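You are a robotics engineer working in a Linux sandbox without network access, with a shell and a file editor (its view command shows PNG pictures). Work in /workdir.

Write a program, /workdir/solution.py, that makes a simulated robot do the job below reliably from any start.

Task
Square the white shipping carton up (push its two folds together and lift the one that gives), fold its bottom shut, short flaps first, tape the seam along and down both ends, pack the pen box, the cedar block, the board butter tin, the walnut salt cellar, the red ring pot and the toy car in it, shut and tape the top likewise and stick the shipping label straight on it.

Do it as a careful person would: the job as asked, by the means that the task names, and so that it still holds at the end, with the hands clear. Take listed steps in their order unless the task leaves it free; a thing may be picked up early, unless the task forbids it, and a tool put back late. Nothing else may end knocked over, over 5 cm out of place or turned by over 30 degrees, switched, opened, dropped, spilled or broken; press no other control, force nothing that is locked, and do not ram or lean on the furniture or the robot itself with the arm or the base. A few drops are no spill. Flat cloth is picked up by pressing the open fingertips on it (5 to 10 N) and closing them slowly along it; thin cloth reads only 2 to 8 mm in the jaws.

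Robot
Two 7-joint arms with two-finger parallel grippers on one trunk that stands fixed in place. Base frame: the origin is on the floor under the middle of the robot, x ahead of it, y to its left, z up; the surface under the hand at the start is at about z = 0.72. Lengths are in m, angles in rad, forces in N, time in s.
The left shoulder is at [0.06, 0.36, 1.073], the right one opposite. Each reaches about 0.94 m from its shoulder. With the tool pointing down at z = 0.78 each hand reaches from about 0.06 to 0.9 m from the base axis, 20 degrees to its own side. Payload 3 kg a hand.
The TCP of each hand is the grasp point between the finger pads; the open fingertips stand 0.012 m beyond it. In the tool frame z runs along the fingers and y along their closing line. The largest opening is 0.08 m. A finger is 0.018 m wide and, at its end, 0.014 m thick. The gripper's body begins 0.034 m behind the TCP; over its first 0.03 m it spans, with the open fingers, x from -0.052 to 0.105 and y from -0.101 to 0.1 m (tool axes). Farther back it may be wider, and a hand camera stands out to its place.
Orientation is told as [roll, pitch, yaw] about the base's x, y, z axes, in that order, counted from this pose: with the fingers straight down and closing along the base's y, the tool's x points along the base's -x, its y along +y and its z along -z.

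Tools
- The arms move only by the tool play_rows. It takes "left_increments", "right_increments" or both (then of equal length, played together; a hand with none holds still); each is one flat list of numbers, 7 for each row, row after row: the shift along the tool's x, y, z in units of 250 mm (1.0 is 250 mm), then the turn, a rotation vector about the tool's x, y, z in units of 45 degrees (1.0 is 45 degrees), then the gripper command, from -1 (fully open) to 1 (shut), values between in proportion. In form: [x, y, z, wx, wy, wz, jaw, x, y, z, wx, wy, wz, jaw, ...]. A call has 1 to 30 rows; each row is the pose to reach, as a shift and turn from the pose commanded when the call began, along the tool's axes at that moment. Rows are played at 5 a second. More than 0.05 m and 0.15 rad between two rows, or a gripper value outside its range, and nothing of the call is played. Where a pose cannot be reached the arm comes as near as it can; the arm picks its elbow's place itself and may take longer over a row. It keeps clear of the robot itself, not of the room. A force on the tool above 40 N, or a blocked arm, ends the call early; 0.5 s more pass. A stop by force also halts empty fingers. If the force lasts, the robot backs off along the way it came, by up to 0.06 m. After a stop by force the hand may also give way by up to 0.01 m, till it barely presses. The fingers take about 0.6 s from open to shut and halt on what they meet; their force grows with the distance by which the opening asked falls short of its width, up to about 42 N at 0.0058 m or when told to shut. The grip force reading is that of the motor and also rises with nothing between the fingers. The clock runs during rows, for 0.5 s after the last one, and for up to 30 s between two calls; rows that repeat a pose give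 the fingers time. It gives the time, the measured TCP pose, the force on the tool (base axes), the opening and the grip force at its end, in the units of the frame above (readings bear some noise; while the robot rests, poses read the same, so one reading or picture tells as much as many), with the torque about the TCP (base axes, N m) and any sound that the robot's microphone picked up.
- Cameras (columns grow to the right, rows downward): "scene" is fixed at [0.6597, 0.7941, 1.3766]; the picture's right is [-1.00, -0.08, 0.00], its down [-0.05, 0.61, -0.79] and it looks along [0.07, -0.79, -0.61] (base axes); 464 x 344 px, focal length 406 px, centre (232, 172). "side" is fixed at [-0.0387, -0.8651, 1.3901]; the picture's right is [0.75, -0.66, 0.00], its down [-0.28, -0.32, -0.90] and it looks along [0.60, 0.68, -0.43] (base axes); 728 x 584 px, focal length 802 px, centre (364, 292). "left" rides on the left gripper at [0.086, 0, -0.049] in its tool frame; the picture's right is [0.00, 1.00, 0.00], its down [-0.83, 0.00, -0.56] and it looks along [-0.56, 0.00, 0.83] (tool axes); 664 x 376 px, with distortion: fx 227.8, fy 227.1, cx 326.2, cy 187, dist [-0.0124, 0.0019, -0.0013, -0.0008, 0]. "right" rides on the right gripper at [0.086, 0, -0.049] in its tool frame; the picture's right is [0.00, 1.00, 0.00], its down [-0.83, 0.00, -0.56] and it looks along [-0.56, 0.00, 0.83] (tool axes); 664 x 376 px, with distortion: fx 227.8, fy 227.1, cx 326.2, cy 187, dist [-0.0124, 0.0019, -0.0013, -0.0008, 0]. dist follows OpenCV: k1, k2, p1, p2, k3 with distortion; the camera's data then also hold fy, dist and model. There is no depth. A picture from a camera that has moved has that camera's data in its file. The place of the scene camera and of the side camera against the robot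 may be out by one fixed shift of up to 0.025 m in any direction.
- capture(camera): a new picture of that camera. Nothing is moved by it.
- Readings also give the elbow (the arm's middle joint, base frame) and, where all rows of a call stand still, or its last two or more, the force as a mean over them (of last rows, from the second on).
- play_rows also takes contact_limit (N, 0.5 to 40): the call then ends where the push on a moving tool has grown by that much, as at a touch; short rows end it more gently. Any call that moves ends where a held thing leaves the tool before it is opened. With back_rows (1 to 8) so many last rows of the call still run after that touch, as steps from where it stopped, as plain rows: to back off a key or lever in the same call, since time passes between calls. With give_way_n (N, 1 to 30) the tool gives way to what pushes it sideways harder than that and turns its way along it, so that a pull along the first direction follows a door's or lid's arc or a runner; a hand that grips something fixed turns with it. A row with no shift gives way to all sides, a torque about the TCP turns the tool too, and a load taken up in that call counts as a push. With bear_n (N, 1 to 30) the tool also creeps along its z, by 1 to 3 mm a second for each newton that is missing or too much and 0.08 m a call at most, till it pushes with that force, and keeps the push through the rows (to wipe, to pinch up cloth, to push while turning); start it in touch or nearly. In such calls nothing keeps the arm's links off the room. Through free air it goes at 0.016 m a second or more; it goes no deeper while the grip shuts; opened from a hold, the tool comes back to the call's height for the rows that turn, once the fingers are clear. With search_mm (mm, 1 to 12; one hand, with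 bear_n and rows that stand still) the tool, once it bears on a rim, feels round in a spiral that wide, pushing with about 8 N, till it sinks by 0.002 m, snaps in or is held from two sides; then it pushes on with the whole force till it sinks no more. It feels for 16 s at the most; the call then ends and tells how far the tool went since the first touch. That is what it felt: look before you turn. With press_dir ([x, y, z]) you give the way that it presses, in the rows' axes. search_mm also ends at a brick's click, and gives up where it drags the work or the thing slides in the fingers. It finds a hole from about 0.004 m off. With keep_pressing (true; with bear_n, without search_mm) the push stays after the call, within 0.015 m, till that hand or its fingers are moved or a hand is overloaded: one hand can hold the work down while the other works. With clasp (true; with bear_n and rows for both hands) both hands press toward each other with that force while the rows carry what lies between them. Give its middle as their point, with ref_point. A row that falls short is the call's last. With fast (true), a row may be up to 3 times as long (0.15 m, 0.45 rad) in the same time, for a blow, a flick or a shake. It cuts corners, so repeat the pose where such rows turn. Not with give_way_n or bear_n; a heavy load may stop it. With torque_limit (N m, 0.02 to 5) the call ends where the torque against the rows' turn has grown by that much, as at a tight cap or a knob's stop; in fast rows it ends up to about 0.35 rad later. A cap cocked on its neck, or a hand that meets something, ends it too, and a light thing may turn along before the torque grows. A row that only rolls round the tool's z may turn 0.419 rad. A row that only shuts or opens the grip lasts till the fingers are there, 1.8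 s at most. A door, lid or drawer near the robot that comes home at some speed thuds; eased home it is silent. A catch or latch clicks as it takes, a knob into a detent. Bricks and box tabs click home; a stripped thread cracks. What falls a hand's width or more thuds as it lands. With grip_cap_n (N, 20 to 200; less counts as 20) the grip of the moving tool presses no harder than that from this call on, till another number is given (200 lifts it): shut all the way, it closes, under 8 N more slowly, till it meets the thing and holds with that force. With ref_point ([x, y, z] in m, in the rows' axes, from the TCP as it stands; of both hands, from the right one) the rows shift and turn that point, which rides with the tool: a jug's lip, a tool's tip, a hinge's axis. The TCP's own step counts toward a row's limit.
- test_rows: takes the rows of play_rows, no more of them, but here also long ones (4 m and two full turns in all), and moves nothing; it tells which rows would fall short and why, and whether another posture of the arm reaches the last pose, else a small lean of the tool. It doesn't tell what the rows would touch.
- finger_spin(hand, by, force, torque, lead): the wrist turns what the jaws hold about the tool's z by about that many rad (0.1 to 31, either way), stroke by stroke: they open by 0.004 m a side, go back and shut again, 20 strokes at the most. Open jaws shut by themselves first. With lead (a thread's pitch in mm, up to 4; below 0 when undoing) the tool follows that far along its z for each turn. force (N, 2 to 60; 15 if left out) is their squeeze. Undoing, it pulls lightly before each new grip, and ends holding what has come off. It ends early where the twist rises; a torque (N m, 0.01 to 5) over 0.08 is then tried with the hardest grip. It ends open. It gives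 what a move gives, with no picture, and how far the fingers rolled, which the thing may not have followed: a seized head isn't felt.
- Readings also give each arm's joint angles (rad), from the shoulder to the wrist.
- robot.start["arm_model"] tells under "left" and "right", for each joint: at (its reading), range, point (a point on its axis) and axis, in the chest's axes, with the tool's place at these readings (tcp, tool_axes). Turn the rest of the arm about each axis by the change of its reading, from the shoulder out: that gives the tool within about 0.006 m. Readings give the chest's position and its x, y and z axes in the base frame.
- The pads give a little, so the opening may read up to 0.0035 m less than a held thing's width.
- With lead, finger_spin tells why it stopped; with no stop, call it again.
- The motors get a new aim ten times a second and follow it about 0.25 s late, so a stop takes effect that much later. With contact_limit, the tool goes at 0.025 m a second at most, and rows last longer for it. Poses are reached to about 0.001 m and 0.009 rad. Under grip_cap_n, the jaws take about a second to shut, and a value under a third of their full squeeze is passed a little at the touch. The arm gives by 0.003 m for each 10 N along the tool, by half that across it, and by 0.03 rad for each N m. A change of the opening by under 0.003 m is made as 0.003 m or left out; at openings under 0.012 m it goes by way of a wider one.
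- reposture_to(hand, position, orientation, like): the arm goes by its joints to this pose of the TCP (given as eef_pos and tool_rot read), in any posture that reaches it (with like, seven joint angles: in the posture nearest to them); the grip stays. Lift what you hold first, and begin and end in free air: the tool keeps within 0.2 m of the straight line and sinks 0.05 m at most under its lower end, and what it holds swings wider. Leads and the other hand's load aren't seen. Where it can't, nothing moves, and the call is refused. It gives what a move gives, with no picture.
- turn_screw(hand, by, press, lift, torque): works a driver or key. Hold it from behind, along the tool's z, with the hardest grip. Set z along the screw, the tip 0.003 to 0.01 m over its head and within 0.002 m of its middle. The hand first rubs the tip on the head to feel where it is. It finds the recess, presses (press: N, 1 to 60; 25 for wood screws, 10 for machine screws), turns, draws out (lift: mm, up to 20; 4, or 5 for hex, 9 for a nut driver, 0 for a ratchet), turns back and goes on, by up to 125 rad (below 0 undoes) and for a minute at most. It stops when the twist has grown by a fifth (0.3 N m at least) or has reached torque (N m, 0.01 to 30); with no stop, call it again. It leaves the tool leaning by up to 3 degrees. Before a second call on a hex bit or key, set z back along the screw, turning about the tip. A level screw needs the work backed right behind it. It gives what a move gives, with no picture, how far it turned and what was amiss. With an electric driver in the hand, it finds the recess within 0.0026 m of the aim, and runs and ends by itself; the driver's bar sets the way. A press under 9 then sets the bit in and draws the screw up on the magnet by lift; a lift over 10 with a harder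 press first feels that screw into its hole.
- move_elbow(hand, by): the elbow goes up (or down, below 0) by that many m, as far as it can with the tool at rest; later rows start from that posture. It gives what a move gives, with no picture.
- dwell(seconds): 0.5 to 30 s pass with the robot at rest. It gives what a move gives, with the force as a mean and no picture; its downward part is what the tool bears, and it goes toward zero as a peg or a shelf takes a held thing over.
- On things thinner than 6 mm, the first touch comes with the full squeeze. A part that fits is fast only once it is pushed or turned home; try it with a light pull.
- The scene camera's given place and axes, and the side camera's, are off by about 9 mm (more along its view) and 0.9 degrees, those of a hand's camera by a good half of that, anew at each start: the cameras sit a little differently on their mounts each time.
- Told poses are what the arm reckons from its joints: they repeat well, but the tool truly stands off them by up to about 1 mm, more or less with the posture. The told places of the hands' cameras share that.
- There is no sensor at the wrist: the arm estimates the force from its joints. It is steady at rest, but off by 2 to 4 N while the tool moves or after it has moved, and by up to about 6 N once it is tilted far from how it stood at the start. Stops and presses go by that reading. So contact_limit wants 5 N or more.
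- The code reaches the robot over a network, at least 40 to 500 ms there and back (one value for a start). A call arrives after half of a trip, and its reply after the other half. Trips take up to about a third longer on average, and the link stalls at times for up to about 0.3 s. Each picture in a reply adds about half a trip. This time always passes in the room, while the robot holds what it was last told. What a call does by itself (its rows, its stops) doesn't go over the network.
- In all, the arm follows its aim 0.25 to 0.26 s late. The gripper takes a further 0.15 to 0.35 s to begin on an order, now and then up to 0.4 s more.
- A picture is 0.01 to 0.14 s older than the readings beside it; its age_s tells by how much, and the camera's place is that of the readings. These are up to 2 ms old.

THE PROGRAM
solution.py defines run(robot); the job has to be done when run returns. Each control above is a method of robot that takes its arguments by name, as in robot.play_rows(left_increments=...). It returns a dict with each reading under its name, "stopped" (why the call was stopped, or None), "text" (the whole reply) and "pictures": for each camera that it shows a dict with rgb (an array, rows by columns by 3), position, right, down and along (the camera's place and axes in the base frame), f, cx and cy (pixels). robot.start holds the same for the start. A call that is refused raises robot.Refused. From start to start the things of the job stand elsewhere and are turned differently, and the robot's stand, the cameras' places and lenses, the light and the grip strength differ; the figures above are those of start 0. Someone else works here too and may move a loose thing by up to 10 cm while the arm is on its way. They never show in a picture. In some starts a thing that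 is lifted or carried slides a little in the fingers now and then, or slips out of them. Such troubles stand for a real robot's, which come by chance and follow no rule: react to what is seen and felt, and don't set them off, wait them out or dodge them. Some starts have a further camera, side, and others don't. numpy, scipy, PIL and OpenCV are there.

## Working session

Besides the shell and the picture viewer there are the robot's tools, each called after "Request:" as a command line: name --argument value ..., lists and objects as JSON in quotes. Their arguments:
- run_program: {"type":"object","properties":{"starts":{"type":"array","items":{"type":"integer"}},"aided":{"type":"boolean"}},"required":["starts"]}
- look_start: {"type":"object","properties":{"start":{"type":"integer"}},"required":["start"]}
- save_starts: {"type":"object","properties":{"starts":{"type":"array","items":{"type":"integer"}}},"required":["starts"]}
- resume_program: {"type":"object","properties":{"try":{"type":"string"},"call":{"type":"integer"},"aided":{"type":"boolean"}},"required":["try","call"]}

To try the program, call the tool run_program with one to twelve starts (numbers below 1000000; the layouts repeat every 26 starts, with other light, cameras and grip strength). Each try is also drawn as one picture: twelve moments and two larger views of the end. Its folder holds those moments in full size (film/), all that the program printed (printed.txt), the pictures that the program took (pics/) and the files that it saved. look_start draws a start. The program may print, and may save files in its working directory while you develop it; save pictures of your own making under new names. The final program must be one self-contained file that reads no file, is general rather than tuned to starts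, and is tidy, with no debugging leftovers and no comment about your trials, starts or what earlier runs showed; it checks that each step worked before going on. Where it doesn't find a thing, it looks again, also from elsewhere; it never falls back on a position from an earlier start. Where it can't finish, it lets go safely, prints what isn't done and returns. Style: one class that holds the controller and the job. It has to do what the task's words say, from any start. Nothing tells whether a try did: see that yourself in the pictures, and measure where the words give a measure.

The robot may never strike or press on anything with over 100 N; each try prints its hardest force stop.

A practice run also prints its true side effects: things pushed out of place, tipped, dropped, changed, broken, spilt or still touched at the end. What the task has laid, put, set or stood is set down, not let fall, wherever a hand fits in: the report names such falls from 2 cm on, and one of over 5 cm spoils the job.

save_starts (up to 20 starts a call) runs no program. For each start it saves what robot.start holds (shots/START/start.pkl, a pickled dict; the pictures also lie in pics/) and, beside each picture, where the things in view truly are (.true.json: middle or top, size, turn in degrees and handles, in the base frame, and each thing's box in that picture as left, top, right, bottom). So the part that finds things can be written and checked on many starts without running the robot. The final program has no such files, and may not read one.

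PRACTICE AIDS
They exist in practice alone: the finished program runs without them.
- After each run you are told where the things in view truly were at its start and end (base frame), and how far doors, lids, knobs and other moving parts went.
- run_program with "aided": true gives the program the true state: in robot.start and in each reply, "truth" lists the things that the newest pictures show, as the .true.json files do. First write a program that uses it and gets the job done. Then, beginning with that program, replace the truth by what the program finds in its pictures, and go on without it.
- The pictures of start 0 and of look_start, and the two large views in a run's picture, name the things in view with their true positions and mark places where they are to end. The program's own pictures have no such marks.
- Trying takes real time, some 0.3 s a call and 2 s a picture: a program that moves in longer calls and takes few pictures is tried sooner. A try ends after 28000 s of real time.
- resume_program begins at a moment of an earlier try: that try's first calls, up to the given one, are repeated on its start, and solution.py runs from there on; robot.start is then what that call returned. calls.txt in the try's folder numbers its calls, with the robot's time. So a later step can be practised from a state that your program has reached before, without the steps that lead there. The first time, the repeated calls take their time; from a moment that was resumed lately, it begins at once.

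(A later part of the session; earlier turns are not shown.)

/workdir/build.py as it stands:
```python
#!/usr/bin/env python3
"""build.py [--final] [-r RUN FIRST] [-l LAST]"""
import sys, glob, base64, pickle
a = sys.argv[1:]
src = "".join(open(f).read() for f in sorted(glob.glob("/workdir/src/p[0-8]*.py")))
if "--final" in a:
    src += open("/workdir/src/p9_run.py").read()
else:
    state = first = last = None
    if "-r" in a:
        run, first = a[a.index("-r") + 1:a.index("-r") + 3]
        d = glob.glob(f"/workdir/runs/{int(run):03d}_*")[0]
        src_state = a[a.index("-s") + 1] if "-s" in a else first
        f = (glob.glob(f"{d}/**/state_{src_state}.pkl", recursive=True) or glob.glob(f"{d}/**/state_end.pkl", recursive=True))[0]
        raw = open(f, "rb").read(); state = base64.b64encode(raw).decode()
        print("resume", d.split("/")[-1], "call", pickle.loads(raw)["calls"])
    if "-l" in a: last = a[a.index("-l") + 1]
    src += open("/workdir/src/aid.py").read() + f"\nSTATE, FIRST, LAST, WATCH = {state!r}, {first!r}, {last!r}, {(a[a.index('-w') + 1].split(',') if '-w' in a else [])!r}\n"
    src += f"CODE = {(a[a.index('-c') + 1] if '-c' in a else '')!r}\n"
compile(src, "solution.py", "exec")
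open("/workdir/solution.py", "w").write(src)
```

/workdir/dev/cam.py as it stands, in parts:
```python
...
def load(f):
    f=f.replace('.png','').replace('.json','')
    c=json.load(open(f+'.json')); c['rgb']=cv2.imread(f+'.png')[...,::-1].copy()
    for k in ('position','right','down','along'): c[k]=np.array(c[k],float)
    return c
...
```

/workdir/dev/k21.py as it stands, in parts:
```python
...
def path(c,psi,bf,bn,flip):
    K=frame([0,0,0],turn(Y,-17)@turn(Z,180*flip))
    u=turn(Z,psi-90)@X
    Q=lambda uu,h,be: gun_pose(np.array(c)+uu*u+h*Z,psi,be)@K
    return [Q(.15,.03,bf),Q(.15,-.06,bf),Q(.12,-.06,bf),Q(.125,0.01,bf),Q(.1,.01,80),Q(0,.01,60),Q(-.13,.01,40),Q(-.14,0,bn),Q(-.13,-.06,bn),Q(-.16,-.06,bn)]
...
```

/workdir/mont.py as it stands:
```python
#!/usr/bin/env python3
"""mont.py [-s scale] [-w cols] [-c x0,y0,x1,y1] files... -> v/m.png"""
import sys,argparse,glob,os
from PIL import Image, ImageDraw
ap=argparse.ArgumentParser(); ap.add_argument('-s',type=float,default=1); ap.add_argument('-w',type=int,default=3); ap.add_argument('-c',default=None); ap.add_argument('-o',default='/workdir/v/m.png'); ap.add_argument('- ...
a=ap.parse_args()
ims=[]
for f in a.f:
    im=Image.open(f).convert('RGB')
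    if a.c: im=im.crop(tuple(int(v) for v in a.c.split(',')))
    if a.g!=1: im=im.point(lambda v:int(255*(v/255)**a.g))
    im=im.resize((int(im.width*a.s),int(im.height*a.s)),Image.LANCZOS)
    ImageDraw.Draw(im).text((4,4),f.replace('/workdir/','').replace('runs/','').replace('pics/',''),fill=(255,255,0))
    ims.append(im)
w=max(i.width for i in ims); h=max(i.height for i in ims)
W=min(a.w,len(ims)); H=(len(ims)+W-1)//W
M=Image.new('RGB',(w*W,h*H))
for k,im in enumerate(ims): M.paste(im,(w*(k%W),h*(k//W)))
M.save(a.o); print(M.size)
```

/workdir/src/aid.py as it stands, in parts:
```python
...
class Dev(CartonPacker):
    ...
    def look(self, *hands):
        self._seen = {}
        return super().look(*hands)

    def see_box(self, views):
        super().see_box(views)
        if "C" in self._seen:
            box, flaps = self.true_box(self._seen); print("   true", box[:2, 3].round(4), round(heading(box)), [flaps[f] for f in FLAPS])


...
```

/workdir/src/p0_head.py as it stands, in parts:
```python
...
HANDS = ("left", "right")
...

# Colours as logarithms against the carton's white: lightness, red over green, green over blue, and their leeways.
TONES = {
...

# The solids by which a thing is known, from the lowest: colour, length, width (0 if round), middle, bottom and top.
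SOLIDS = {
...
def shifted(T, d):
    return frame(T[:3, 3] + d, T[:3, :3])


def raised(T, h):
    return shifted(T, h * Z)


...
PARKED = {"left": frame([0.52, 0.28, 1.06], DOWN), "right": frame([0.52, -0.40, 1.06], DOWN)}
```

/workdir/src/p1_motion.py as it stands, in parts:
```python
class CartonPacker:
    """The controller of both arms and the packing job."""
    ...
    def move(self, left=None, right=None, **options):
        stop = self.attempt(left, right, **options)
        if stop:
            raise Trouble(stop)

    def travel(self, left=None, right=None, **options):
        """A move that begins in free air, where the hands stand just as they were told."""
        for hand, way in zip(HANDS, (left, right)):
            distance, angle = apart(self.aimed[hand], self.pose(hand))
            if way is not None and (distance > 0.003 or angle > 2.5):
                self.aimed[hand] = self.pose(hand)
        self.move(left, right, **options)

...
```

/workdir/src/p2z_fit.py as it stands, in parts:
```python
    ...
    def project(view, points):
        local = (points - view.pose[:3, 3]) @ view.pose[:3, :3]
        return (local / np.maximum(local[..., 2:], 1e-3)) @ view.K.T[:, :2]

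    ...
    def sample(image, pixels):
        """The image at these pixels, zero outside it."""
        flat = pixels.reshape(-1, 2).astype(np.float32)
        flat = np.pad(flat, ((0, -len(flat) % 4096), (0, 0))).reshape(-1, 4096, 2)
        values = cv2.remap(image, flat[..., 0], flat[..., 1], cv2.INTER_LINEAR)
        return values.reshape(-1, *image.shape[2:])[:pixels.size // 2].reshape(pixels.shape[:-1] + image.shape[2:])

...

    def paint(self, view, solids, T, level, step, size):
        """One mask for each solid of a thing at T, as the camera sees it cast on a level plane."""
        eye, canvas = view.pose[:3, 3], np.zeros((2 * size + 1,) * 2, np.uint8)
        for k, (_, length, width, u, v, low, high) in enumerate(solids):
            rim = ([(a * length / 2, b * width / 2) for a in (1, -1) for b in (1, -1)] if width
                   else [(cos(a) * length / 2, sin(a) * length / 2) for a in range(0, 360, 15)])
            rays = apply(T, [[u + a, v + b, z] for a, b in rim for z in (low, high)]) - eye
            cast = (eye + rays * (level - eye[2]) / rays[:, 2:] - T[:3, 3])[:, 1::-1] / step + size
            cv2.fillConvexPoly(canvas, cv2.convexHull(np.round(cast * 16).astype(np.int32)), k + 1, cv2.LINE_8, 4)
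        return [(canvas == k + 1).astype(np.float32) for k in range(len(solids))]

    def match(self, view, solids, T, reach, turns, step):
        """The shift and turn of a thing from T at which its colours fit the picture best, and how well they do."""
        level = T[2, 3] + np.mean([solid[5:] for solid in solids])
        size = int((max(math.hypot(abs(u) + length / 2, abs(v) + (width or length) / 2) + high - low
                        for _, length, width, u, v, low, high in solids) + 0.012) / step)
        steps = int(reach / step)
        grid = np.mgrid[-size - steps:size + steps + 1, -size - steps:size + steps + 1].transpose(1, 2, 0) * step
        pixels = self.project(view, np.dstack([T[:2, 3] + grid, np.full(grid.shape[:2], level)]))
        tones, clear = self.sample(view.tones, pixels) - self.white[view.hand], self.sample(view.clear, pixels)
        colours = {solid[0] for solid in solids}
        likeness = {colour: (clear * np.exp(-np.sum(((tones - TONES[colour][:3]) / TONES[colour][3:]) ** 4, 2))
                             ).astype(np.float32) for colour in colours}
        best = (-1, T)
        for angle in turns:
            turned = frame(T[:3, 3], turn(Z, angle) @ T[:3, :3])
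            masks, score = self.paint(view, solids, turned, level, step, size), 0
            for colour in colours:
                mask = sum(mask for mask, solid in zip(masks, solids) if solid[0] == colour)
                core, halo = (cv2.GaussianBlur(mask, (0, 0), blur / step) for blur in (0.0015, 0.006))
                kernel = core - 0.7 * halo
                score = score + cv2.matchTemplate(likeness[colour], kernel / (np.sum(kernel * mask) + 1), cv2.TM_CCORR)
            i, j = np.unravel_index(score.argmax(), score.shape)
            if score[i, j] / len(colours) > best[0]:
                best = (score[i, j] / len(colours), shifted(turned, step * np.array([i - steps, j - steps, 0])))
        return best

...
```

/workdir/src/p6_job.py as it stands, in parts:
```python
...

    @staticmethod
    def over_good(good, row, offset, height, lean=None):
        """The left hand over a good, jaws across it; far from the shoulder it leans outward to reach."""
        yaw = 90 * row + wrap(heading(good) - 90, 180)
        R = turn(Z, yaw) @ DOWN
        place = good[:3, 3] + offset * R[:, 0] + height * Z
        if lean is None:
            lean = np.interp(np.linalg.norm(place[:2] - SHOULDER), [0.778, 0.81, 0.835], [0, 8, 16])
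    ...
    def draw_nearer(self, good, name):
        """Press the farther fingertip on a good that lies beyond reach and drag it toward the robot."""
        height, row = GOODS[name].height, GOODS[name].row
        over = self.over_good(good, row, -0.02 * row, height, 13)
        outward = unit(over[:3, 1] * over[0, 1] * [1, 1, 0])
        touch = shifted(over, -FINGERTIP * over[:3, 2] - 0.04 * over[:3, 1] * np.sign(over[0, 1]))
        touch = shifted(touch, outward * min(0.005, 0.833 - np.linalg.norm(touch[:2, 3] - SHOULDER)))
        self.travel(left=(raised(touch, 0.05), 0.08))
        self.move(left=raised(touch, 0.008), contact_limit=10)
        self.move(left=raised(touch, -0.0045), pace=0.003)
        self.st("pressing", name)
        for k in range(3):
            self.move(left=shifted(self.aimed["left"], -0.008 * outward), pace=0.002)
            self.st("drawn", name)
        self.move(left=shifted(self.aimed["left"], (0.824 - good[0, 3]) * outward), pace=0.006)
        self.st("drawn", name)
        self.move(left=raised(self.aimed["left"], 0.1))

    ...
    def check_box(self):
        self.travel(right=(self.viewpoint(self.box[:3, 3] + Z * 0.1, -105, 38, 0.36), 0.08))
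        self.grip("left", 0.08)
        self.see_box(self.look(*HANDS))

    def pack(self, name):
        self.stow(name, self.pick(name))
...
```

Request:
resume_program --try "052_start1" --call 332 --aided true

```text
start 1: the program ran to its end; ended at 669 s after 38 calls; force stops 0; side effects: none; picture: runs/053_start1/film.png
truly, at the start (base frame, m): white shipping carton middle [0.728, -0.021, 0.722], turned -104.0 degrees; pen box middle [0.925, 0.225, 0.747], turned -89.0 degrees; white shipping carton inside top [0.685, -0.01, 0.808], turned -104.0 degrees; cedar block middle [0.758, 0.182, 0.746], turned -93.0 degrees; board butter tin middle [0.843, 0.273, 0.748], turned -90.0 degrees; walnut salt cellar middle [0.843, 0.179, 0.753], turned -90.0 degrees; red ring pot middle [0.758, 0.276, 0.752], turned -90.0 degrees; toy car middle [0.683, 0.227, 0.752], turned -86.0 degrees; shipping label middle [0.926, -0.286, 0.795], turned -102.0 degrees; white shipping carton back bottom flap middle [0.596, -0.162, 0.732], turned to 0.0 degrees (shut 90.0, open 0.0); white shipping carton right bottom flap middle [0.591, -0.197, 0.725], turned to -0.0 degrees (shut 90.0, open 0.0); white shipping carton back wall middle [0.687, -0.185, 0.732], turned to 178.0 degrees (shut 90.0, open 0.0); white shipping carton front bottom flap middle [0.637, 0.002, 0.722], turned to 0.0 degrees (shut 90.0, open 0.0); white shipping carton right wall middle [0.678, -0.22, 0.725], turned to 2.0 degrees (shut 90.0, open 0.0); white shipping carton left bottom flap middle [0.65, 0.036, 0.729], turned to 0.0 degrees (shut 90.0, open 0.0); order board middle [0.803, 0.226, 0.727], turned -90.0 degrees
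truly, at the end (base frame, m): white shipping carton middle [0.657, -0.165, 0.772], turned 169.0 degrees; pen box middle [0.804, 0.223, 0.747], turned -88.0 degrees; cedar block middle [0.635, -0.036, 0.738], turned -103.0 degrees; board butter tin middle [0.764, -0.066, 0.74], turned -103.0 degrees; walnut salt cellar middle [0.745, -0.126, 0.746], turned -106.0 degrees; toy car middle [0.594, -0.029, 0.744], turned -103.0 degrees; shipping label middle [0.926, -0.286, 0.795], turned -102.0 degrees; order board middle [0.803, 0.226, 0.727], turned -90.0 degrees; white shipping carton front top flap middle [0.657, -0.165, 0.866], turned to 0.1 degrees (shut 90.0, open 0.0); white shipping carton back top flap middle [0.689, 0.005, 0.866], turned to 0.7 degrees (shut 90.0, open 0.0); white shipping carton right top flap middle [0.553, -0.057, 0.862], turned to -0.0 degrees (shut 90.0, open 0.0); white shipping carton back wall middle [0.689, 0.006, 0.772], turned to 90.3 degrees (shut 90.0, open 0.0); white shipping carton left top flap middle [0.794, -0.102, 0.862], turned to -1.5 degrees (shut 90.0, open 0.0); carton leaflet middle [1.103, 0.227, 0.853], turned -93.0 degrees; white shipping carton back bottom flap middle [0.681, -0.037, 0.722], turned to 90.0 degrees (shut 90.0, open 0.0); white shipping carton right wall middle [0.553, -0.056, 0.772], turned to 89.7 degrees (shut 90.0, open 0.0)
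truly, parts that move: white shipping carton back bottom flap turns from 90 (shut) to 0 (open) degrees: 0 at the start, 0 to 90 on the way, 90 at the end; white shipping carton right bottom flap turns from 90 (shut) to 0 (open) degrees: -0 at the start, -0 to 89.9 on the way, 89.7 at the end; white shipping carton back wall turns from 90 (shut) to 0 (open) degrees: 178 at the start, 90.3 to 178 on the way, 90.3 at the end; white shipping carton front bottom flap turns from 90 (shut) to 0 (open) degrees: 0 at the start, 0 to 90.2 on the way, 90 at the end; white shipping carton right wall turns from 90 (shut) to 0 (open) degrees: 2 at the start, 2 to 89.7 on the way, 89.7 at the end; white shipping carton left bottom flap turns from 90 (shut) to 0 (open) degrees: 0 at the start, 0 to 89.9 on the way, 89.7 at the end; white shipping carton front top flap turns from 90 (shut) to 0 (open) degrees: 0.9 at the start, 0.1 to 0.9 on the way, 0.1 at the end; white shipping carton back top flap turns from 90 (shut) to 0 (open) degrees: 0.7 at the start, 0.7 to 0.7 on the way, 0.7 at the end
== pack-box call=332 t=618 real=0
   spot pen box 0.85 [0.9245 0.2245] -89.2 ([0.925, 0.225], -89.0)
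[341 632s] pressing | l [0.886,0.244,0.762] e4.4 F[-2,2,6] g0.0800
      T: box [0.926, 0.225, 0.747] y-89.0 t0
[343 633s] drawn | l [0.878,0.245,0.762] e4.7 F[2,2,4] g0.0800
      T: box [0.919, 0.225, 0.747] y-89.0 t0
[345 635s] drawn | l [0.87,0.244,0.762] e4.6 F[1,2,4] g0.0800
      T: box [0.912, 0.224, 0.747] y-89.0 t0
[347 637s] drawn | l [0.862,0.244,0.762] e4.6 F[1,2,4] g0.0800
      T: box [0.905, 0.224, 0.747] y-89.0 t0
[349 641s] drawn | l [0.762,0.243,0.761] e4.5 F[2,1,6] g0.0800
      T: box [0.805, 0.223, 0.747] y-88.0 t0
   spot pen box 0.24 [0.785 0.112] 2.3 ([0.804, 0.223], -88.0)
   spot pen box 0.22 [0.7828 0.1112] 2.5 ([0.804, 0.223], -88.0)
   spot pen box 0.21 [0.787  0.1119] 2.5 ([0.804, 0.223], -88.0)
TROUBLE the pen box cannot be found ['pack:983', 'pick:935', 'find_good:910', 'locate:612']
[369 668s] trouble | l [0.803,0.224,0.886] e1.2 F[0,1,1] g0.0800
      T: 
== end call=370 t=668 real=42
```

```bash
cd /workdir; cd runs/053_start1/pics; ls *left.png | tr '\n' ' '; python3 /workdir/mont.py -w 2 $(ls *left.png | tail -2)
```

```text
385_left.png 388_left.png 404_left.png 407_left.png 410_left.png 413_left.png 416_left.png 419_left.png (1328, 376)
```

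View /workdir/v/m.png

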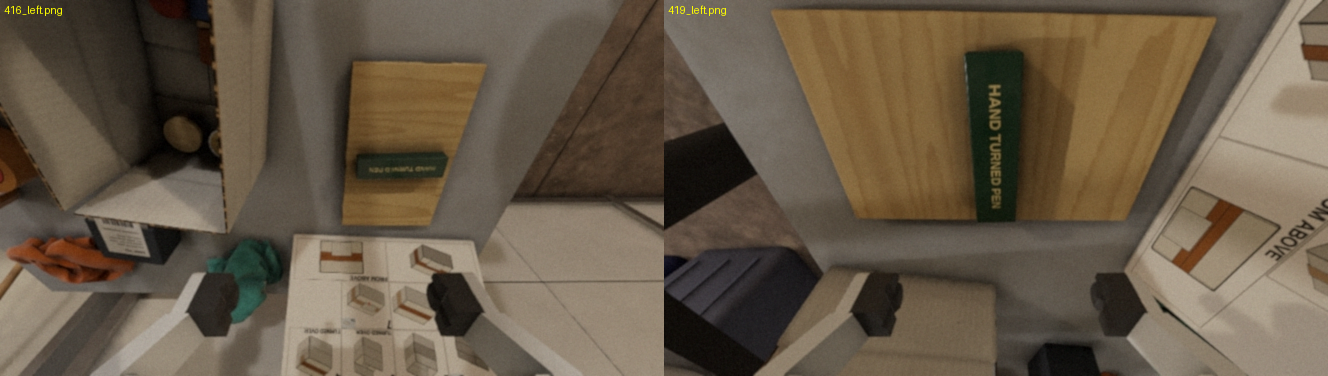

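```bash
cd /workdir; cat dev/vis.py | head -40; cat dev/spot.py | head -60; cat > /tmp/t.py <<'E'
import sys; sys.path.insert(0,'/workdir/dev')
from fake import *
import pickle
st=pickle.load(open('runs/053_start1/state_pack-box.pkl','rb')); print(st['white'])
for f in sorted(glob.glob('runs/053_start1/view_*')):
    d=pickle.load(open(f,'rb')); v=d['view']; t=[t for t in d['truth'] if t['name']=='pen box'][0]
    P=np.array(t['centre'])+[[a,b,.0125] for a in(-.014,.014) for b in np.linspace(-.06,.06,9)]
    px=CartonPacker.project(v,P); print(f[-12:],np.median(CartonPacker.sample(v.rgb,px),0),(np.median(CartonPacker.sample(v.tones,px),0)-st['white']['left']).round(2))
E
python3 /tmp/t.py
```

```text
import sys, glob, pickle, numpy as np, cv2, math, time
src = "".join(open(f).read() for f in sorted(glob.glob("/workdir/src/p[0-8]*.py")))
M = {}; exec(compile(src, "job", "exec"), M); globals().update({k: v for k, v in M.items() if not k.startswith("__")})
np.set_printoptions(suppress=True, precision=4, linewidth=170)
def rundir(r): return glob.glob(f"/workdir/runs/{r}*")[0] if isinstance(r, str) else glob.glob(f"/workdir/runs/{r:03d}_*")[0]
def loadrun(r):
    d = rundir(r); out = [pickle.load(open(f, "rb")) for f in sorted(glob.glob(d + "/**/view_*.pkl", recursive=True))]
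    st = max(glob.glob(d + "/**/state_*.pkl", recursive=True), key=lambda f: pickle.load(open(f, "rb"))["calls"])
    job = CartonPacker.__new__(CartonPacker); job.__dict__.update(pickle.load(open(st, "rb")))
    for o in out:
        o["view"].pose = o["view"].told @ job.correction[o["view"].hand]
        o["view"].slopes = {}; o["view"].clear = job.clear_part(o["view"].K, o["view"].rgb.shape[:2])
        o["T"] = {t["name"].replace("white shipping carton", "C"): t for t in o["truth"] or []}
    return job, out
def pj(v, P):
    Q = (np.asarray(P, float) - v.pose[:3, 3]) @ v.pose[:3, :3]
    return (Q / Q[..., 2:]) @ v.K.T[:, :2]
def show(ims, w=2, f="/workdir/v/m.png"):
    H = max(i.shape[0] for i in ims); W = max(i.shape[1] for i in ims)
    ims = [np.pad(i if i.ndim == 3 else np.dstack([i] * 3), ((0, H - i.shape[0]), (0, W - i.shape[1]), (0, 0))) for i in ims]
    while len(ims) % w: ims.append(ims[0] * 0)
    cv2.imwrite(f, np.clip(np.vstack([np.hstack(ims[i:i + w]) for i in range(0, len(ims), w)]), 0, 255).astype(np.uint8)[..., ::-1])
def ortho(v, z, x0, x1, y0, y1, res):
    xs, ys = np.meshgrid(np.arange(x1, x0, -res), np.arange(y1, y0, -res), indexing="ij")
    uv = pj(v, np.dstack([xs, ys, xs * 0 + z])).astype(np.float32)
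    return cv2.remap(v.rgb, uv[..., 0], uv[..., 1], cv2.INTER_CUBIC), (lambda P: np.stack([(y1 - np.asarray(P)[..., 1]) / res, (x1 - np.asarray(P)[..., 0]) / res], -1))
def poly(im, uv, col=(0, 255, 0), closed=True):
    cv2.polylines(im, [np.round(np.asarray(uv) * 16).astype(np.int32)], closed, col, 1, cv2.LINE_AA, 4)
def outline(t, top=True):
    c = np.array(t["centre"]); a, b, h = t["size"]; R = turn(Z, t["yaw"])
    if abs(a - b) < 1e-4: P = np.array([[cos(k), sin(k), 0] for k in range(0, 360, 10)]) * a / 2
    else: P = np.array([[1, 1, 0], [1, -1, 0], [-1, -1, 0], [-1, 1, 0]]) * [a / 2, b / 2, 0]
    return c + P @ R.T + Z * h / 2 * (1 if top else -1)
def draw(job, v, outline, p, scale=1, snap=True):
    im = cv2.resize((v.rgb * (0.6 + 0.4 * v.clear[..., None]) * 1.3).clip(0, 255).astype(np.uint8), None, fx=scale, fy=scale, interpolation=cv2.INTER_CUBIC)
    e = job.snap(v, outline, p, 2); uv = job.project(v, outline(p, v.pose[:3, 3])[0][e[0]]); m = job.misses(v, outline, p, e)
    for q, w, d in zip(uv, e[3], m):
        cv2.circle(im, tuple(np.round(((q + .5) * scale - .5) * 16).astype(int).tolist()), 16, (0, 255, 0) if w > .4 and abs(d) < w else (255, 0, 0), -1, cv2.LINE_AA, 4)
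    return im
import sys; sys.path.insert(0,'/workdir/dev')
from vis import *
runs=sys.argv[1:] or ['042_start%d'%s for s in (0,2,4,5,8,15)]
res={}
for r in runs:
    job,out=loadrun(r); T={}
    for o in out: T.update(o['T'])
    for k,o in enumerate(out[8:]):
        v=o['view']
        for n in SOLIDS:
            right=n in('tape gun','shipping label')
            if right!=(v.hand=='right'): continue
            t=T['red tape gun' if n=='tape gun' else n]
            G=on_table(*t['centre'][:2],t['yaw'])
            if n=='tape gun': G=G@frame([-.033,-.017,0])
            if not right: G=raised(G,.015)
            px=job.project(v,np.array([t['centre']]))
            if job.sample(v.clear,px)[0]<.9: continue
            near=frame(G[:3,3]+[.04,-.03,0],turn(Z,-90 if n!='tape gun' else 0)); t0=time.time()
            s,P=job.spot(v,n,near,.15,40)
            e=(P[:2,3]-G[:2,3])*1000; a=wrap(heading(P)-t['yaw'],180) if SOLIDS[n][0][2] else 0
            res.setdefault((n,k//2),[]).append([s,*e,a,time.time()-t0])
for k,a in sorted(res.items()):
    a=np.array(a); print(k,len(a),'score',a[:,0].min().round(2),a[:,0].max().round(2),'err',np.median(a[:,1:4],0).round(1),'spread',np.abs(a[:,1:4]-np.median(a[:,1:4],0)).max(0).round(1),'t',a[:,4].max().round(2))
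{'left': array([4.8529873, 0.0888951, 0.1324526], dtype=float32), 'right': array([4.9280386 , 0.07044945, 0.11320408], dtype=float32)}
335_left.pkl [38.  42.  29.5] [-0.98 -0.18  0.12]
338_left.pkl [37. 43. 30.] [-0.97 -0.19  0.13]
354_left.pkl [38.5 42.5 30. ] [-0.97 -0.17  0.13]
357_left.pkl [17.  29.  15.5] [-1.39 -0.4   0.25]
360_left.pkl [36.5 40.  28. ] [-1.01 -0.11  0.13]
363_left.pkl [19.  29.5 17. ] [-1.36 -0.39  0.25]
366_left.pkl [36.  39.5 26.5] [-1.03 -0.17  0.16]
369_left.pkl [19.  30.5 16.5] [-1.34 -0.41  0.26]
```

```bash
cd /workdir; python3 - <<'E'
p='src/p0_head.py'; s=open(p).read()
a=s.index('# Colours as logarithms'); b=s.index('# The solids by which')
s=s[:a]+'''# Colours as ranges of logarithms against the carton's white: lightness, red over green, green over blue.
TONES = {
    "red": [(-1.9, -0.15), (0.6, 1.7), (-0.1, 0.4)], "tape": [(-1.55, -0.05), (0.23, 0.6), (0.25, 0.9)],
    "green": [(-1.9, -0.45), (-0.7, -0.03), (0.0, 0.45)], "blue": [(-1.6, 0.1), (-0.7, -0.04), (-0.9, -0.16)],
    "yellow": [(-1.2, 0.4), (-0.02, 0.38), (0.5, 2.0)], "cedar": [(-1.35, 0.0), (0.32, 0.72), (0.03, 0.42)],
    "walnut": [(-1.8, -0.8), (0.15, 0.45), (0.05, 0.4)], "maple": [(-0.5, 0.4), (0.03, 0.25), (0.17, 0.39)],
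    "paper": [(-0.5, 0.5), (-0.11, 0.11), (-0.13, 0.13)], "black": [(-1.9, -0.65), (-0.17, 0.07), (-0.22, 0.06)],
}

'''+s[b:]
open(p,'w').write(s)
p='src/p2z_fit.py'; s=open(p).read()
s=s.replace('''        likeness = {colour: (clear * np.exp(-np.sum(((tones - TONES[colour][:3]) / TONES[colour][3:]) ** 4, 2))
                             ).astype(np.float32) for colour in colours}
''','''        likeness = {colour: clear * self.likeness(tones, colour) for colour in colours}
''')
s=s.replace('''    def paint(self''','''    @staticmethod
    def likeness(tones, colour):
        low, high = np.transpose(TONES[colour])
        inside = np.minimum(tones - low, high - tones) / [0.3, 0.07, 0.09]
        return np.prod(np.clip(0.5 + inside, 0, 1), -1).astype(np.float32)

    def paint(self''')
open(p,'w').write(s)
p='src/p6_job.py'; s=open(p).read()
s=s.replace('''        for k in range(3):
            self.move(left=shifted(self.aimed["left"], -0.008 * outward), pace=0.002)
            self.st("drawn", name)
        self.move(left=shifted(self.aimed["left"], (0.824 - good[0, 3]) * outward), pace=0.006)
''','''        self.move(left=shifted(self.aimed["left"], (0.8 - good[0, 3]) * outward), pace=0.005)
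''').replace("raised(touch, -0.0045)","raised(touch, -0.005)")
open(p,'w').write(s)
E
python3 dev/spot.py; python3 build.py -r 52 pack-box -w pack,take_label,stick_label
```

```text
('board butter tin', 0) 6 score 0.91 0.95 err [-0.5  0.4  0. ] spread [1.5 1.1 0. ] t 0.02
('board butter tin', 1) 6 score 0.95 1.01 err [-1.3  0.4  0. ] spread [2.3 1.9 0. ] t 0.01
('board butter tin', 2) 6 score 0.93 0.99 err [-0.5  0.   0. ] spread [1.5 0.8 0. ] t 0.01
('cedar block', 0) 6 score 0.73 0.81 err [-0.9  1.1 -1. ] spread [1.9 1.1 2. ] t 0.08
('cedar block', 1) 6 score 0.73 0.76 err [-1.2  0.  -1. ] spread [1.5 2.2 1.5] t 0.04
('cedar block', 2) 6 score 0.58 0.63 err [-0.5  1.5 -0.2] spread [0.8 0.8 1.2] t 0.04
('pen box', 0) 6 score 0.86 0.91 err [-0.1  0.7  0.8] spread [1.9 0.8 1.2] t 0.13
('pen box', 1) 6 score 0.87 0.9 err [-1.6 -0.7 -0.2] spread [1.9 2.3 0.5] t 0.08
('pen box', 2) 6 score 0.67 0.89 err [-1.   0.8  0.3] spread [2.  0.8 1.8] t 0.12
('red ring pot', 0) 6 score 0.97 1.0 err [-1.2  0.8  0. ] spread [2.2 0.8 0. ] t 0.02
('red ring pot', 1) 6 score 0.76 0.98 err [-1.2  0.8  0. ] spread [1.5 2.3 0. ] t 0.01
('red ring pot', 2) 6 score 1.01 1.01 err [-0.2  0.   0. ] spread [1.2 0.7 0. ] t 0.01
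('shipping label', 0) 5 score 0.64 0.84 err [-0.5 -0.7  0.3] spread [2.9 1.4 0.8] t 0.35
('shipping label', 1) 6 score 0.89 0.91 err [-0.9  1.1  0. ] spread [2.6 0.4 0.5] t 0.37
('tape gun', 0) 6 score 0.91 0.94 err [-0.9  0.1  0.2] spread [2.7 0.7 0.5] t 0.42
('tape gun', 1) 5 score 0.71 0.81 err [ 1.7 -2.2  1. ] spread [46.3 43.4 50. ] t 0.38
('tape gun', 2) 6 score 0.87 0.95 err [-1.3  0.1  0.4] spread [3.1 1.5 0.6] t 0.41
('toy car', 0) 6 score 0.97 0.99 err [-1.2  0.4 -0.1] spread [2.2 1.1 0.6] t 0.07
('toy car', 1) 6 score 0.82 0.93 err [-1.6 -0.8  2.4] spread [1.1 2.3 0.6] t 0.03
('toy car', 2) 6 score 0.93 0.98 err [-0.5  1.5 -0.2] spread [0.8 0.7 0.5] t 0.03
('walnut salt cellar', 0) 6 score 0.87 0.92 err [-1.2  0.4  0. ] spread [2.2 1.1 0. ] t 0.03
('walnut salt cellar', 1) 6 score 0.37 1.15 err [-2.6  1.1  0. ] spread [24.2 30.4  0. ] t 0.02
('walnut salt cellar', 2) 6 score 0.77 0.91 err [ 0.3 -0.4  0. ] spread [0.8 1.1 0. ] t 0.02
resume 052_start1 call 332
```

Request:
resume_program --try "052_start1" --call 332 --aided true

```text
start 1: the program ran to its end; ended at 681 s after 38 calls; force stops 0; side effects: none; picture: runs/054_start1/film.png
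truly, at the start (base frame, m): white shipping carton middle [0.728, -0.021, 0.722], turned -104.0 degrees; pen box middle [0.925, 0.225, 0.747], turned -89.0 degrees; white shipping carton inside top [0.685, -0.01, 0.808], turned -104.0 degrees; cedar block middle [0.758, 0.182, 0.746], turned -93.0 degrees; board butter tin middle [0.843, 0.273, 0.748], turned -90.0 degrees; walnut salt cellar middle [0.843, 0.179, 0.753], turned -90.0 degrees; red ring pot middle [0.758, 0.276, 0.752], turned -90.0 degrees; toy car middle [0.683, 0.227, 0.752], turned -86.0 degrees; shipping label middle [0.926, -0.286, 0.795], turned -102.0 degrees; white shipping carton back bottom flap middle [0.596, -0.162, 0.732], turned to 0.0 degrees (shut 90.0, open 0.0); white shipping carton right bottom flap middle [0.591, -0.197, 0.725], turned to -0.0 degrees (shut 90.0, open 0.0); white shipping carton back wall middle [0.687, -0.185, 0.732], turned to 178.0 degrees (shut 90.0, open 0.0); white shipping carton front bottom flap middle [0.637, 0.002, 0.722], turned to 0.0 degrees (shut 90.0, open 0.0); white shipping carton right wall middle [0.678, -0.22, 0.725], turned to 2.0 degrees (shut 90.0, open 0.0); white shipping carton left bottom flap middle [0.65, 0.036, 0.729], turned to 0.0 degrees (shut 90.0, open 0.0); order board middle [0.803, 0.226, 0.727], turned -90.0 degrees
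truly, at the end (base frame, m): white shipping carton middle [0.657, -0.165, 0.772], turned 169.0 degrees; pen box middle [0.678, -0.082, 0.735], turned -101.0 degrees; white shipping carton inside top [0.673, -0.08, 0.728], turned 169.0 degrees; cedar block middle [0.635, -0.036, 0.738], turned -103.0 degrees; board butter tin middle [0.764, -0.066, 0.74], turned -103.0 degrees; walnut salt cellar middle [0.745, -0.126, 0.746], turned -106.0 degrees; red ring pot middle [0.578, -0.09, 0.745], turned -101.0 degrees; toy car middle [0.594, -0.029, 0.744], turned -103.0 degrees; shipping label middle [0.926, -0.286, 0.795], turned -102.0 degrees; white shipping carton front top flap middle [0.657, -0.165, 0.866], turned to 0.1 degrees (shut 90.0, open 0.0); white shipping carton back top flap middle [0.689, 0.005, 0.866], turned to 0.7 degrees (shut 90.0, open 0.0); white shipping carton right top flap middle [0.553, -0.057, 0.862], turned to -0.0 degrees (shut 90.0, open 0.0); white shipping carton left top flap middle [0.794, -0.102, 0.862], turned to -1.5 degrees (shut 90.0, open 0.0); white shipping carton back wall middle [0.689, 0.006, 0.772], turned to 90.3 degrees (shut 90.0, open 0.0); white shipping carton right wall middle [0.553, -0.056, 0.772], turned to 89.7 degrees (shut 90.0, open 0.0); white shipping carton left wall middle [0.792, -0.102, 0.772], turned to 89.7 degrees (shut 90.0, open 0.0)
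truly, parts that move: white shipping carton back bottom flap turns from 90 (shut) to 0 (open) degrees: 0 at the start, 0 to 90 on the way, 90 at the end; white shipping carton right bottom flap turns from 90 (shut) to 0 (open) degrees: -0 at the start, -0 to 89.7 on the way, 89.7 at the end; white shipping carton back wall turns from 90 (shut) to 0 (open) degrees: 178 at the start, 90.3 to 178 on the way, 90.3 at the end; white shipping carton front bottom flap turns from 90 (shut) to 0 (open) degrees: 0 at the start, 0 to 90 on the way, 90 at the end; white shipping carton right wall turns from 90 (shut) to 0 (open) degrees: 2 at the start, 2 to 89.7 on the way, 89.7 at the end; white shipping carton left bottom flap turns from 90 (shut) to 0 (open) degrees: 0 at the start, 0 to 89.7 on the way, 89.7 at the end; white shipping carton back top flap turns from 90 (shut) to 0 (open) degrees: 0.7 at the start, 0.7 to 0.7 on the way, 0.7 at the end; white shipping carton front top flap turns from 90 (shut) to 0 (open) degrees: 0.1 at the start, 0.1 to 0.1 on the way, 0.1 at the end
== pack-box call=332 t=618 real=0
   spot pen box 0.88 [0.9253 0.2252] -89.2 ([0.925, 0.225], -89.0)
[341 632s] pressing | l [0.886,0.245,0.762] e4.9 F[-3,1,6] g0.0797
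      T: box [0.926, 0.225, 0.747] y-90.0 t0
[343 638s] drawn | l [0.761,0.244,0.761] e4.8 F[3,2,7] g0.0800
      T: box [0.803, 0.223, 0.747] y-89.0 t0
   spot pen box 0.88 [0.8015 0.2237] -89.2 ([0.801, 0.223], -89.0)
[357 657s] picked | l [0.801,0.198,0.953] e0.8 F[0,2,-1] g0.0387
[360 669s] down | l [0.675,-0.107,0.754] e0.2 F[0,1,2] g0.0387
      T: box [0.007, -0.001, 0.019] y-101.0 t4
   fit [ 0.6727 -0.0793] [-10.9, 90.1, 0.5, -1.4, 1.6, 0.8] 0.79
   true [ 0.673  -0.0795] -11 [0.1, -1.5, 0.7, -0.0]
== fold_short_flaps2 call=368 t=677 real=54
   STOP 369 the left hand fell short by 0.048 m and 0 degrees {'left': [0.086, 1.168, 1.269, 0.99, -1.075, 1.555, -0.749], 'right': [0.225, 0.14, 0.016, 1.929, 0.07, 1.042, -1.098]}
   TEST left hand would fall short: row 1 (row 1: the arm would meet the other arm; short by 0.048 m and 0.0 rad; no clear posture reaches the last pose from here; it does with the tool turned by [-0.052, -0.262, 0.0] rad about the base axes)
TROUBLE the left hand fell short by 0.048 m and 0 degrees ['fold_short_flaps:737', 'find_box:509', 'view_box:316', 'rise:259', 'travel:244', 'move:236']
[370 681s] trouble | l [0.666,-0.106,1.002] e0.0 F[0,2,1] g0.0797 | r [0.638,-0.208,1.061] e0.0 F[2,0,0] g0.0800
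== end call=370 t=681 real=56
```

```bash
cd /workdir; python3 - <<'E'
p='src/p6_job.py'; s=open(p).read()
s=s.replace('''        self.see_box(self.look(*HANDS))

''','''        views = self.look(*HANDS)
        self.travel(right=PARKED["right"])
        self.see_box(views)

''')
open(p,'w').write(s)
E
python3 build.py -r 54 fold_short_flaps2 -w take_label,stick_label -c "job.travel(right=PARKED['right'])"
```

```text
resume 054_start1 call 368
```

Request:
resume_program --try "054_start1" --call 368 --aided true

```text
start 1: the program ran to its end; ended at 1005 s after 164 calls; force stops 0; side effects: none; picture: runs/055_start1/film.png
truly, at the start (base frame, m): white shipping carton middle [0.728, -0.021, 0.722], turned -104.0 degrees; pen box middle [0.925, 0.225, 0.747], turned -89.0 degrees; white shipping carton inside top [0.685, -0.01, 0.808], turned -104.0 degrees; cedar block middle [0.758, 0.182, 0.746], turned -93.0 degrees; board butter tin middle [0.843, 0.273, 0.748], turned -90.0 degrees; walnut salt cellar middle [0.843, 0.179, 0.753], turned -90.0 degrees; red ring pot middle [0.758, 0.276, 0.752], turned -90.0 degrees; toy car middle [0.683, 0.227, 0.752], turned -86.0 degrees; shipping label middle [0.926, -0.286, 0.795], turned -102.0 degrees; white shipping carton back bottom flap middle [0.596, -0.162, 0.732], turned to 0.0 degrees (shut 90.0, open 0.0); white shipping carton right bottom flap middle [0.591, -0.197, 0.725], turned to -0.0 degrees (shut 90.0, open 0.0); white shipping carton back wall middle [0.687, -0.185, 0.732], turned to 178.0 degrees (shut 90.0, open 0.0); white shipping carton front bottom flap middle [0.637, 0.002, 0.722], turned to 0.0 degrees (shut 90.0, open 0.0); white shipping carton right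 wall middle [0.678, -0.22, 0.725], turned to 2.0 degrees (shut 90.0, open 0.0); white shipping carton left bottom flap middle [0.65, 0.036, 0.729], turned to 0.0 degrees (shut 90.0, open 0.0); order board middle [0.803, 0.226, 0.727], turned -90.0 degrees
truly, at the end (base frame, m): white shipping carton middle [0.649, -0.083, 0.772], turned -172.0 degrees; shipping label middle [0.627, 0.043, 0.825], turned -82.0 degrees; white shipping carton back top flap middle [0.631, 0.046, 0.823], turned to 90.2 degrees (shut 90.0, open 0.0); white shipping carton front top flap middle [0.643, -0.04, 0.823], turned to 90.1 degrees (shut 90.0, open 0.0); white shipping carton right top flap middle [0.559, -0.008, 0.819], turned to 89.9 degrees (shut 90.0, open 0.0); white shipping carton back wall middle [0.625, 0.089, 0.772], turned to 90.3 degrees (shut 90.0, open 0.0); white shipping carton left top flap middle [0.715, 0.013, 0.819], turned to 89.9 degrees (shut 90.0, open 0.0); white shipping carton right wall middle [0.516, -0.014, 0.772], turned to 89.7 degrees (shut 90.0, open 0.0); white shipping carton front bottom flap middle [0.643, -0.04, 0.722], turned to 90.0 degrees (shut 90.0, open 0.0); white shipping carton left wall middle [0.758, 0.019, 0.772], turned to 89.7 degrees (shut 90.0, open 0.0); order board middle [0.803, 0.226, 0.727], turned -90.0 degrees
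truly, parts that move: white shipping carton back bottom flap turns from 90 (shut) to 0 (open) degrees: 0 at the start, 0 to 90 on the way, 90 at the end; white shipping carton right bottom flap turns from 90 (shut) to 0 (open) degrees: -0 at the start, -0 to 89.7 on the way, 89.7 at the end; white shipping carton back wall turns from 90 (shut) to 0 (open) degrees: 178 at the start, 90.3 to 178 on the way, 90.3 at the end; white shipping carton front bottom flap turns from 90 (shut) to 0 (open) degrees: 0 at the start, 0 to 90 on the way, 90 at the end; white shipping carton right wall turns from 90 (shut) to 0 (open) degrees: 2 at the start, 2 to 89.7 on the way, 89.7 at the end; white shipping carton left bottom flap turns from 90 (shut) to 0 (open) degrees: 0 at the start, 0 to 89.7 on the way, 89.7 at the end; white shipping carton back top flap turns from 90 (shut) to 0 (open) degrees: 0.7 at the start, 0.7 to 90.3 on the way, 90.2 at the end; white shipping carton front top flap turns from 90 (shut) to 0 (open) degrees: 0.1 at the start, 0.1 to 90.3 on the way, 90.1 at the end
all=434 t=828 real=237
[443 852s] gun back | l [0.52,0.28,1.06] e0.5 F[-2,2,1] g0.0598 | r [0.519,-0.4,1.06] e0.8 F[0,0,0] g0.0549
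== make_room call=443 t=852 real=272
   fit [ 0.6766 -0.0801] [-10.6] 0.61
   true [ 0.677  -0.0795] -11 [90.2, 90.0, 90.3, 90.0]
   fit [ 0.6708 -0.001 ] [4.0] 0.61
   true [ 6.71e-01 -5.00e-04] 4 [90.2, 90.0, 90.2, 90.0]
== take_label call=465 t=887 real=306
   spot shipping label 0.9 [ 0.9255 -0.2849] -102.5 ([0.926, -0.286], -102.0)
[476 905s] at | l [0.52,0.28,1.06] e0.5 F[-2,3,1] g0.0787 | r [0.876,-0.274,0.8] e0.7 F[1,-2,-1] g0.0341
      T: C [0.677, -0.087, 0.772] y-176.0 t90; label feeder [0.951, -0.291, 0.757] y-102.0 t0; shipping label [0.926, -0.286, 0.795] y-102.0 t0
[479 908s] pinched | l [0.52,0.28,1.06] e0.5 F[-2,3,1] g0.0787 | r [0.879,-0.274,0.81] e8.6 F[4,0,11] g0.0003
      T: C [0.677, -0.087, 0.772] y-176.0 t90; label feeder [0.951, -0.291, 0.757] y-102.0 t0; shipping label [0.928, -0.286, 0.804] y-102.0 t0
[482 915s] taken | l [0.52,0.28,1.06] e0.5 F[-1,2,2] g0.0787 | r [0.76,-0.247,0.96] e1.0 F[0,0,-2] g0.0003
      T: C [0.677, -0.087, 0.772] y-176.0 t90; label feeder [0.951, -0.291, 0.757] y-102.0 t0; shipping label [0.792, -0.255, 0.92] y-102.0 t51
== stick_label call=483 t=915 real=334
[485 925s] laid | l [0.724,0.151,0.898] e0.6 F[-1,2,2] g0.0000 | r [0.623,0.038,0.862] e0.5 F[2,-1,-2] g0.0003
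      T: C [0.677, -0.087, 0.772] y-176.0 t90; shipping label [0.67, 0.041, 0.845] y-86.0 t19
[488 929s] pinned | l [0.713,0.049,0.84] e6.1 F[-6,3,16] g0.0000 | r [0.623,0.038,0.862] e0.7 F[3,-1,-3] g0.0003
      T: C [0.677, -0.087, 0.772] y-176.0 t90; label feeder [0.951, -0.291, 0.757] y-102.0 t0; shipping label [0.67, 0.041, 0.845] y-86.0 t21
[491 934s] out | l [0.713,0.049,0.84] e6.1 F[-5,3,16] g0.0000 | r [0.588,0.036,0.866] e0.2 F[1,-1,-2] g0.0164
      T: C [0.677, -0.087, 0.772] y-176.0 t90; label feeder [0.951, -0.291, 0.757] y-102.0 t0; shipping label [0.664, 0.041, 0.826] y-86.0 t4
[521 988s] wiped | l [0.617,0.073,0.84] e5.2 F[4,2,11] g0.0000 | r [0.523,0.032,0.986] e0.9 F[0,-1,-2] g0.0164
      T: C [0.649, -0.084, 0.772] y-172.0 t90; shipping label [0.627, 0.043, 0.825] y-82.0 t0
   fit [0.6362 0.0032] [7.6] 0.72
   true [0.637 0.003] 8 [90.1, 89.9, 90.2, 89.9]
[531 1004s] done | l [0.572,0.157,1.041] e0.4 F[-1,3,2] g0.0797 | r [0.572,-0.16,1.041] e0.6 F[3,-2,0] g0.0794
      T: C [0.649, -0.083, 0.772] y-172.0 t90; shipping label [0.627, 0.043, 0.825] y-82.0 t0
== end call=532 t=1004 real=466
```

```bash
cd /workdir; head -42 runs/055_start1/printed.txt | cut -c1-150 | grep -v '^\['; cd runs/055_start1/pics; python3 /workdir/mont.py -w 2 -s 2 -c 160,60,500,300 $(ls *left.png | tail -2) $(ls *right.png | tail -1) $(ls *right.png | tail -4 | head -1)
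```

```text
== fold_short_flaps2 call=369 t=680 real=0
   fit [ 0.6721 -0.0794] [-11.1, 90.3, -0.2, -1.6, 2.0, 0.6] 0.87
   true [ 0.673  -0.0795] -11 [0.1, -1.5, 0.7, -0.0]
   fit [ 0.6727 -0.0796] [-10.6, 90.2, -0.0, 65.7, 0.8, 64.7] 0.82
   true [ 0.673  -0.0795] -11 [0.1, 63.8, 0.7, 63.7]
== fold_long_flaps2 call=390 t=718 real=44
   fit [ 0.6753 -0.0801] [-10.8, 89.7, 41.6, 87.2, 45.2, 87.3] 0.8
   true [ 0.676  -0.0795] -11 [43.2, 86.9, 44.5, 87.0]
== straddle2 call=405 t=752 real=88
== take_gun2 call=407 t=760 real=96
   spot tape gun 0.95 [ 0.7192 -0.4936] -7.5 None
== run_tape2 call=419 t=778 real=127
   gun pre [ 1.9 -0.9 -5.8] gap 0.0220 e 0.9 0.5 [0.1 1.1 0.1 1.  1.4 1.1 1.2]
      422 ['heard: rip']
   gun (0.127, -0.058, 95) [ 6.4 -2.1 -5.9] gap 0.0220 e 3.2 1.8 [0.  1.  0.1 1.1 1.4 1.1 1.2]
      423 ['heard: snap, rip']
   gun (0.127, -0.03, 95) [ 6.7 -3.9 -6.2] gap 0.0220 e 3.7 1.5 [0.  1.  0.1 1.1 1.4 1.1 1.2]
      424 ['heard: rip']
   gun (0.127, -0.005, 95) [ 6.5 -2.6 -5. ] gap 0.0220 e 3.3 1.7 [0.  0.9 0.1 1.1 1.4 1.1 1.2]
      425 ['heard: rip']
   gun (0.118, 0.01, 80) [ 6.  -1.8 -1.2] gap 0.0220 e 3.4 1.1 [0.  0.7 0.2 1.5 1.5 1.  0.8]
      426 ['heard: rip, rip']
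   gun (0.05, 0.01, 80) [ 2.3 -0.9  5. ] gap 0.0220 e 4.8 0.3 [0.  0.5 0.2 1.8 1.6 1.  0.7]
      430 ['heard: rip, rip, rip, rip']
   gun (-0.12, 0.01, 45) [ 2.6 -2.4  2.9] gap 0.0220 e 2.2 0.9 [ 0.1 -0.   0.4  2.6  2.3  1.  -0.4]
      431 ['heard: rip']
   gun (-0.137, -0.004, 20) [-0.5 -1.2 -4.9] gap 0.0220 e 0.9 0.9 [ 0.2  0.1  0.4  2.8  2.6  1.2 -1.2]
      432 ['heard: rip, rip, snap, rip']
   gun (-0.131, -0.055, 20) [-6.6 -1.6 -4.3] gap 0.0220 e 2.4 1.7 [ 0.2  0.4  0.4  2.7  2.6  1.3 -1.3]
      433 ['heard: rip, snap']
   gun (-0.133, -0.055, 52) [-1.2 -1.  -4.5] gap 0.0220 e 0.5 0.9 [ 0.1  0.1  0.4  2.6  2.3  1.  -0.4]
   gun (-0.17, -0.055, 52) [ 2.6 -2.7 -6.4] gap 0.0220 e 0.9 0.4 [ 0.1  0.1  0.4  2.7  2.4  1.  -0.4]
== return_gun2 call=434 t=828 real=237
(1360, 960)
```

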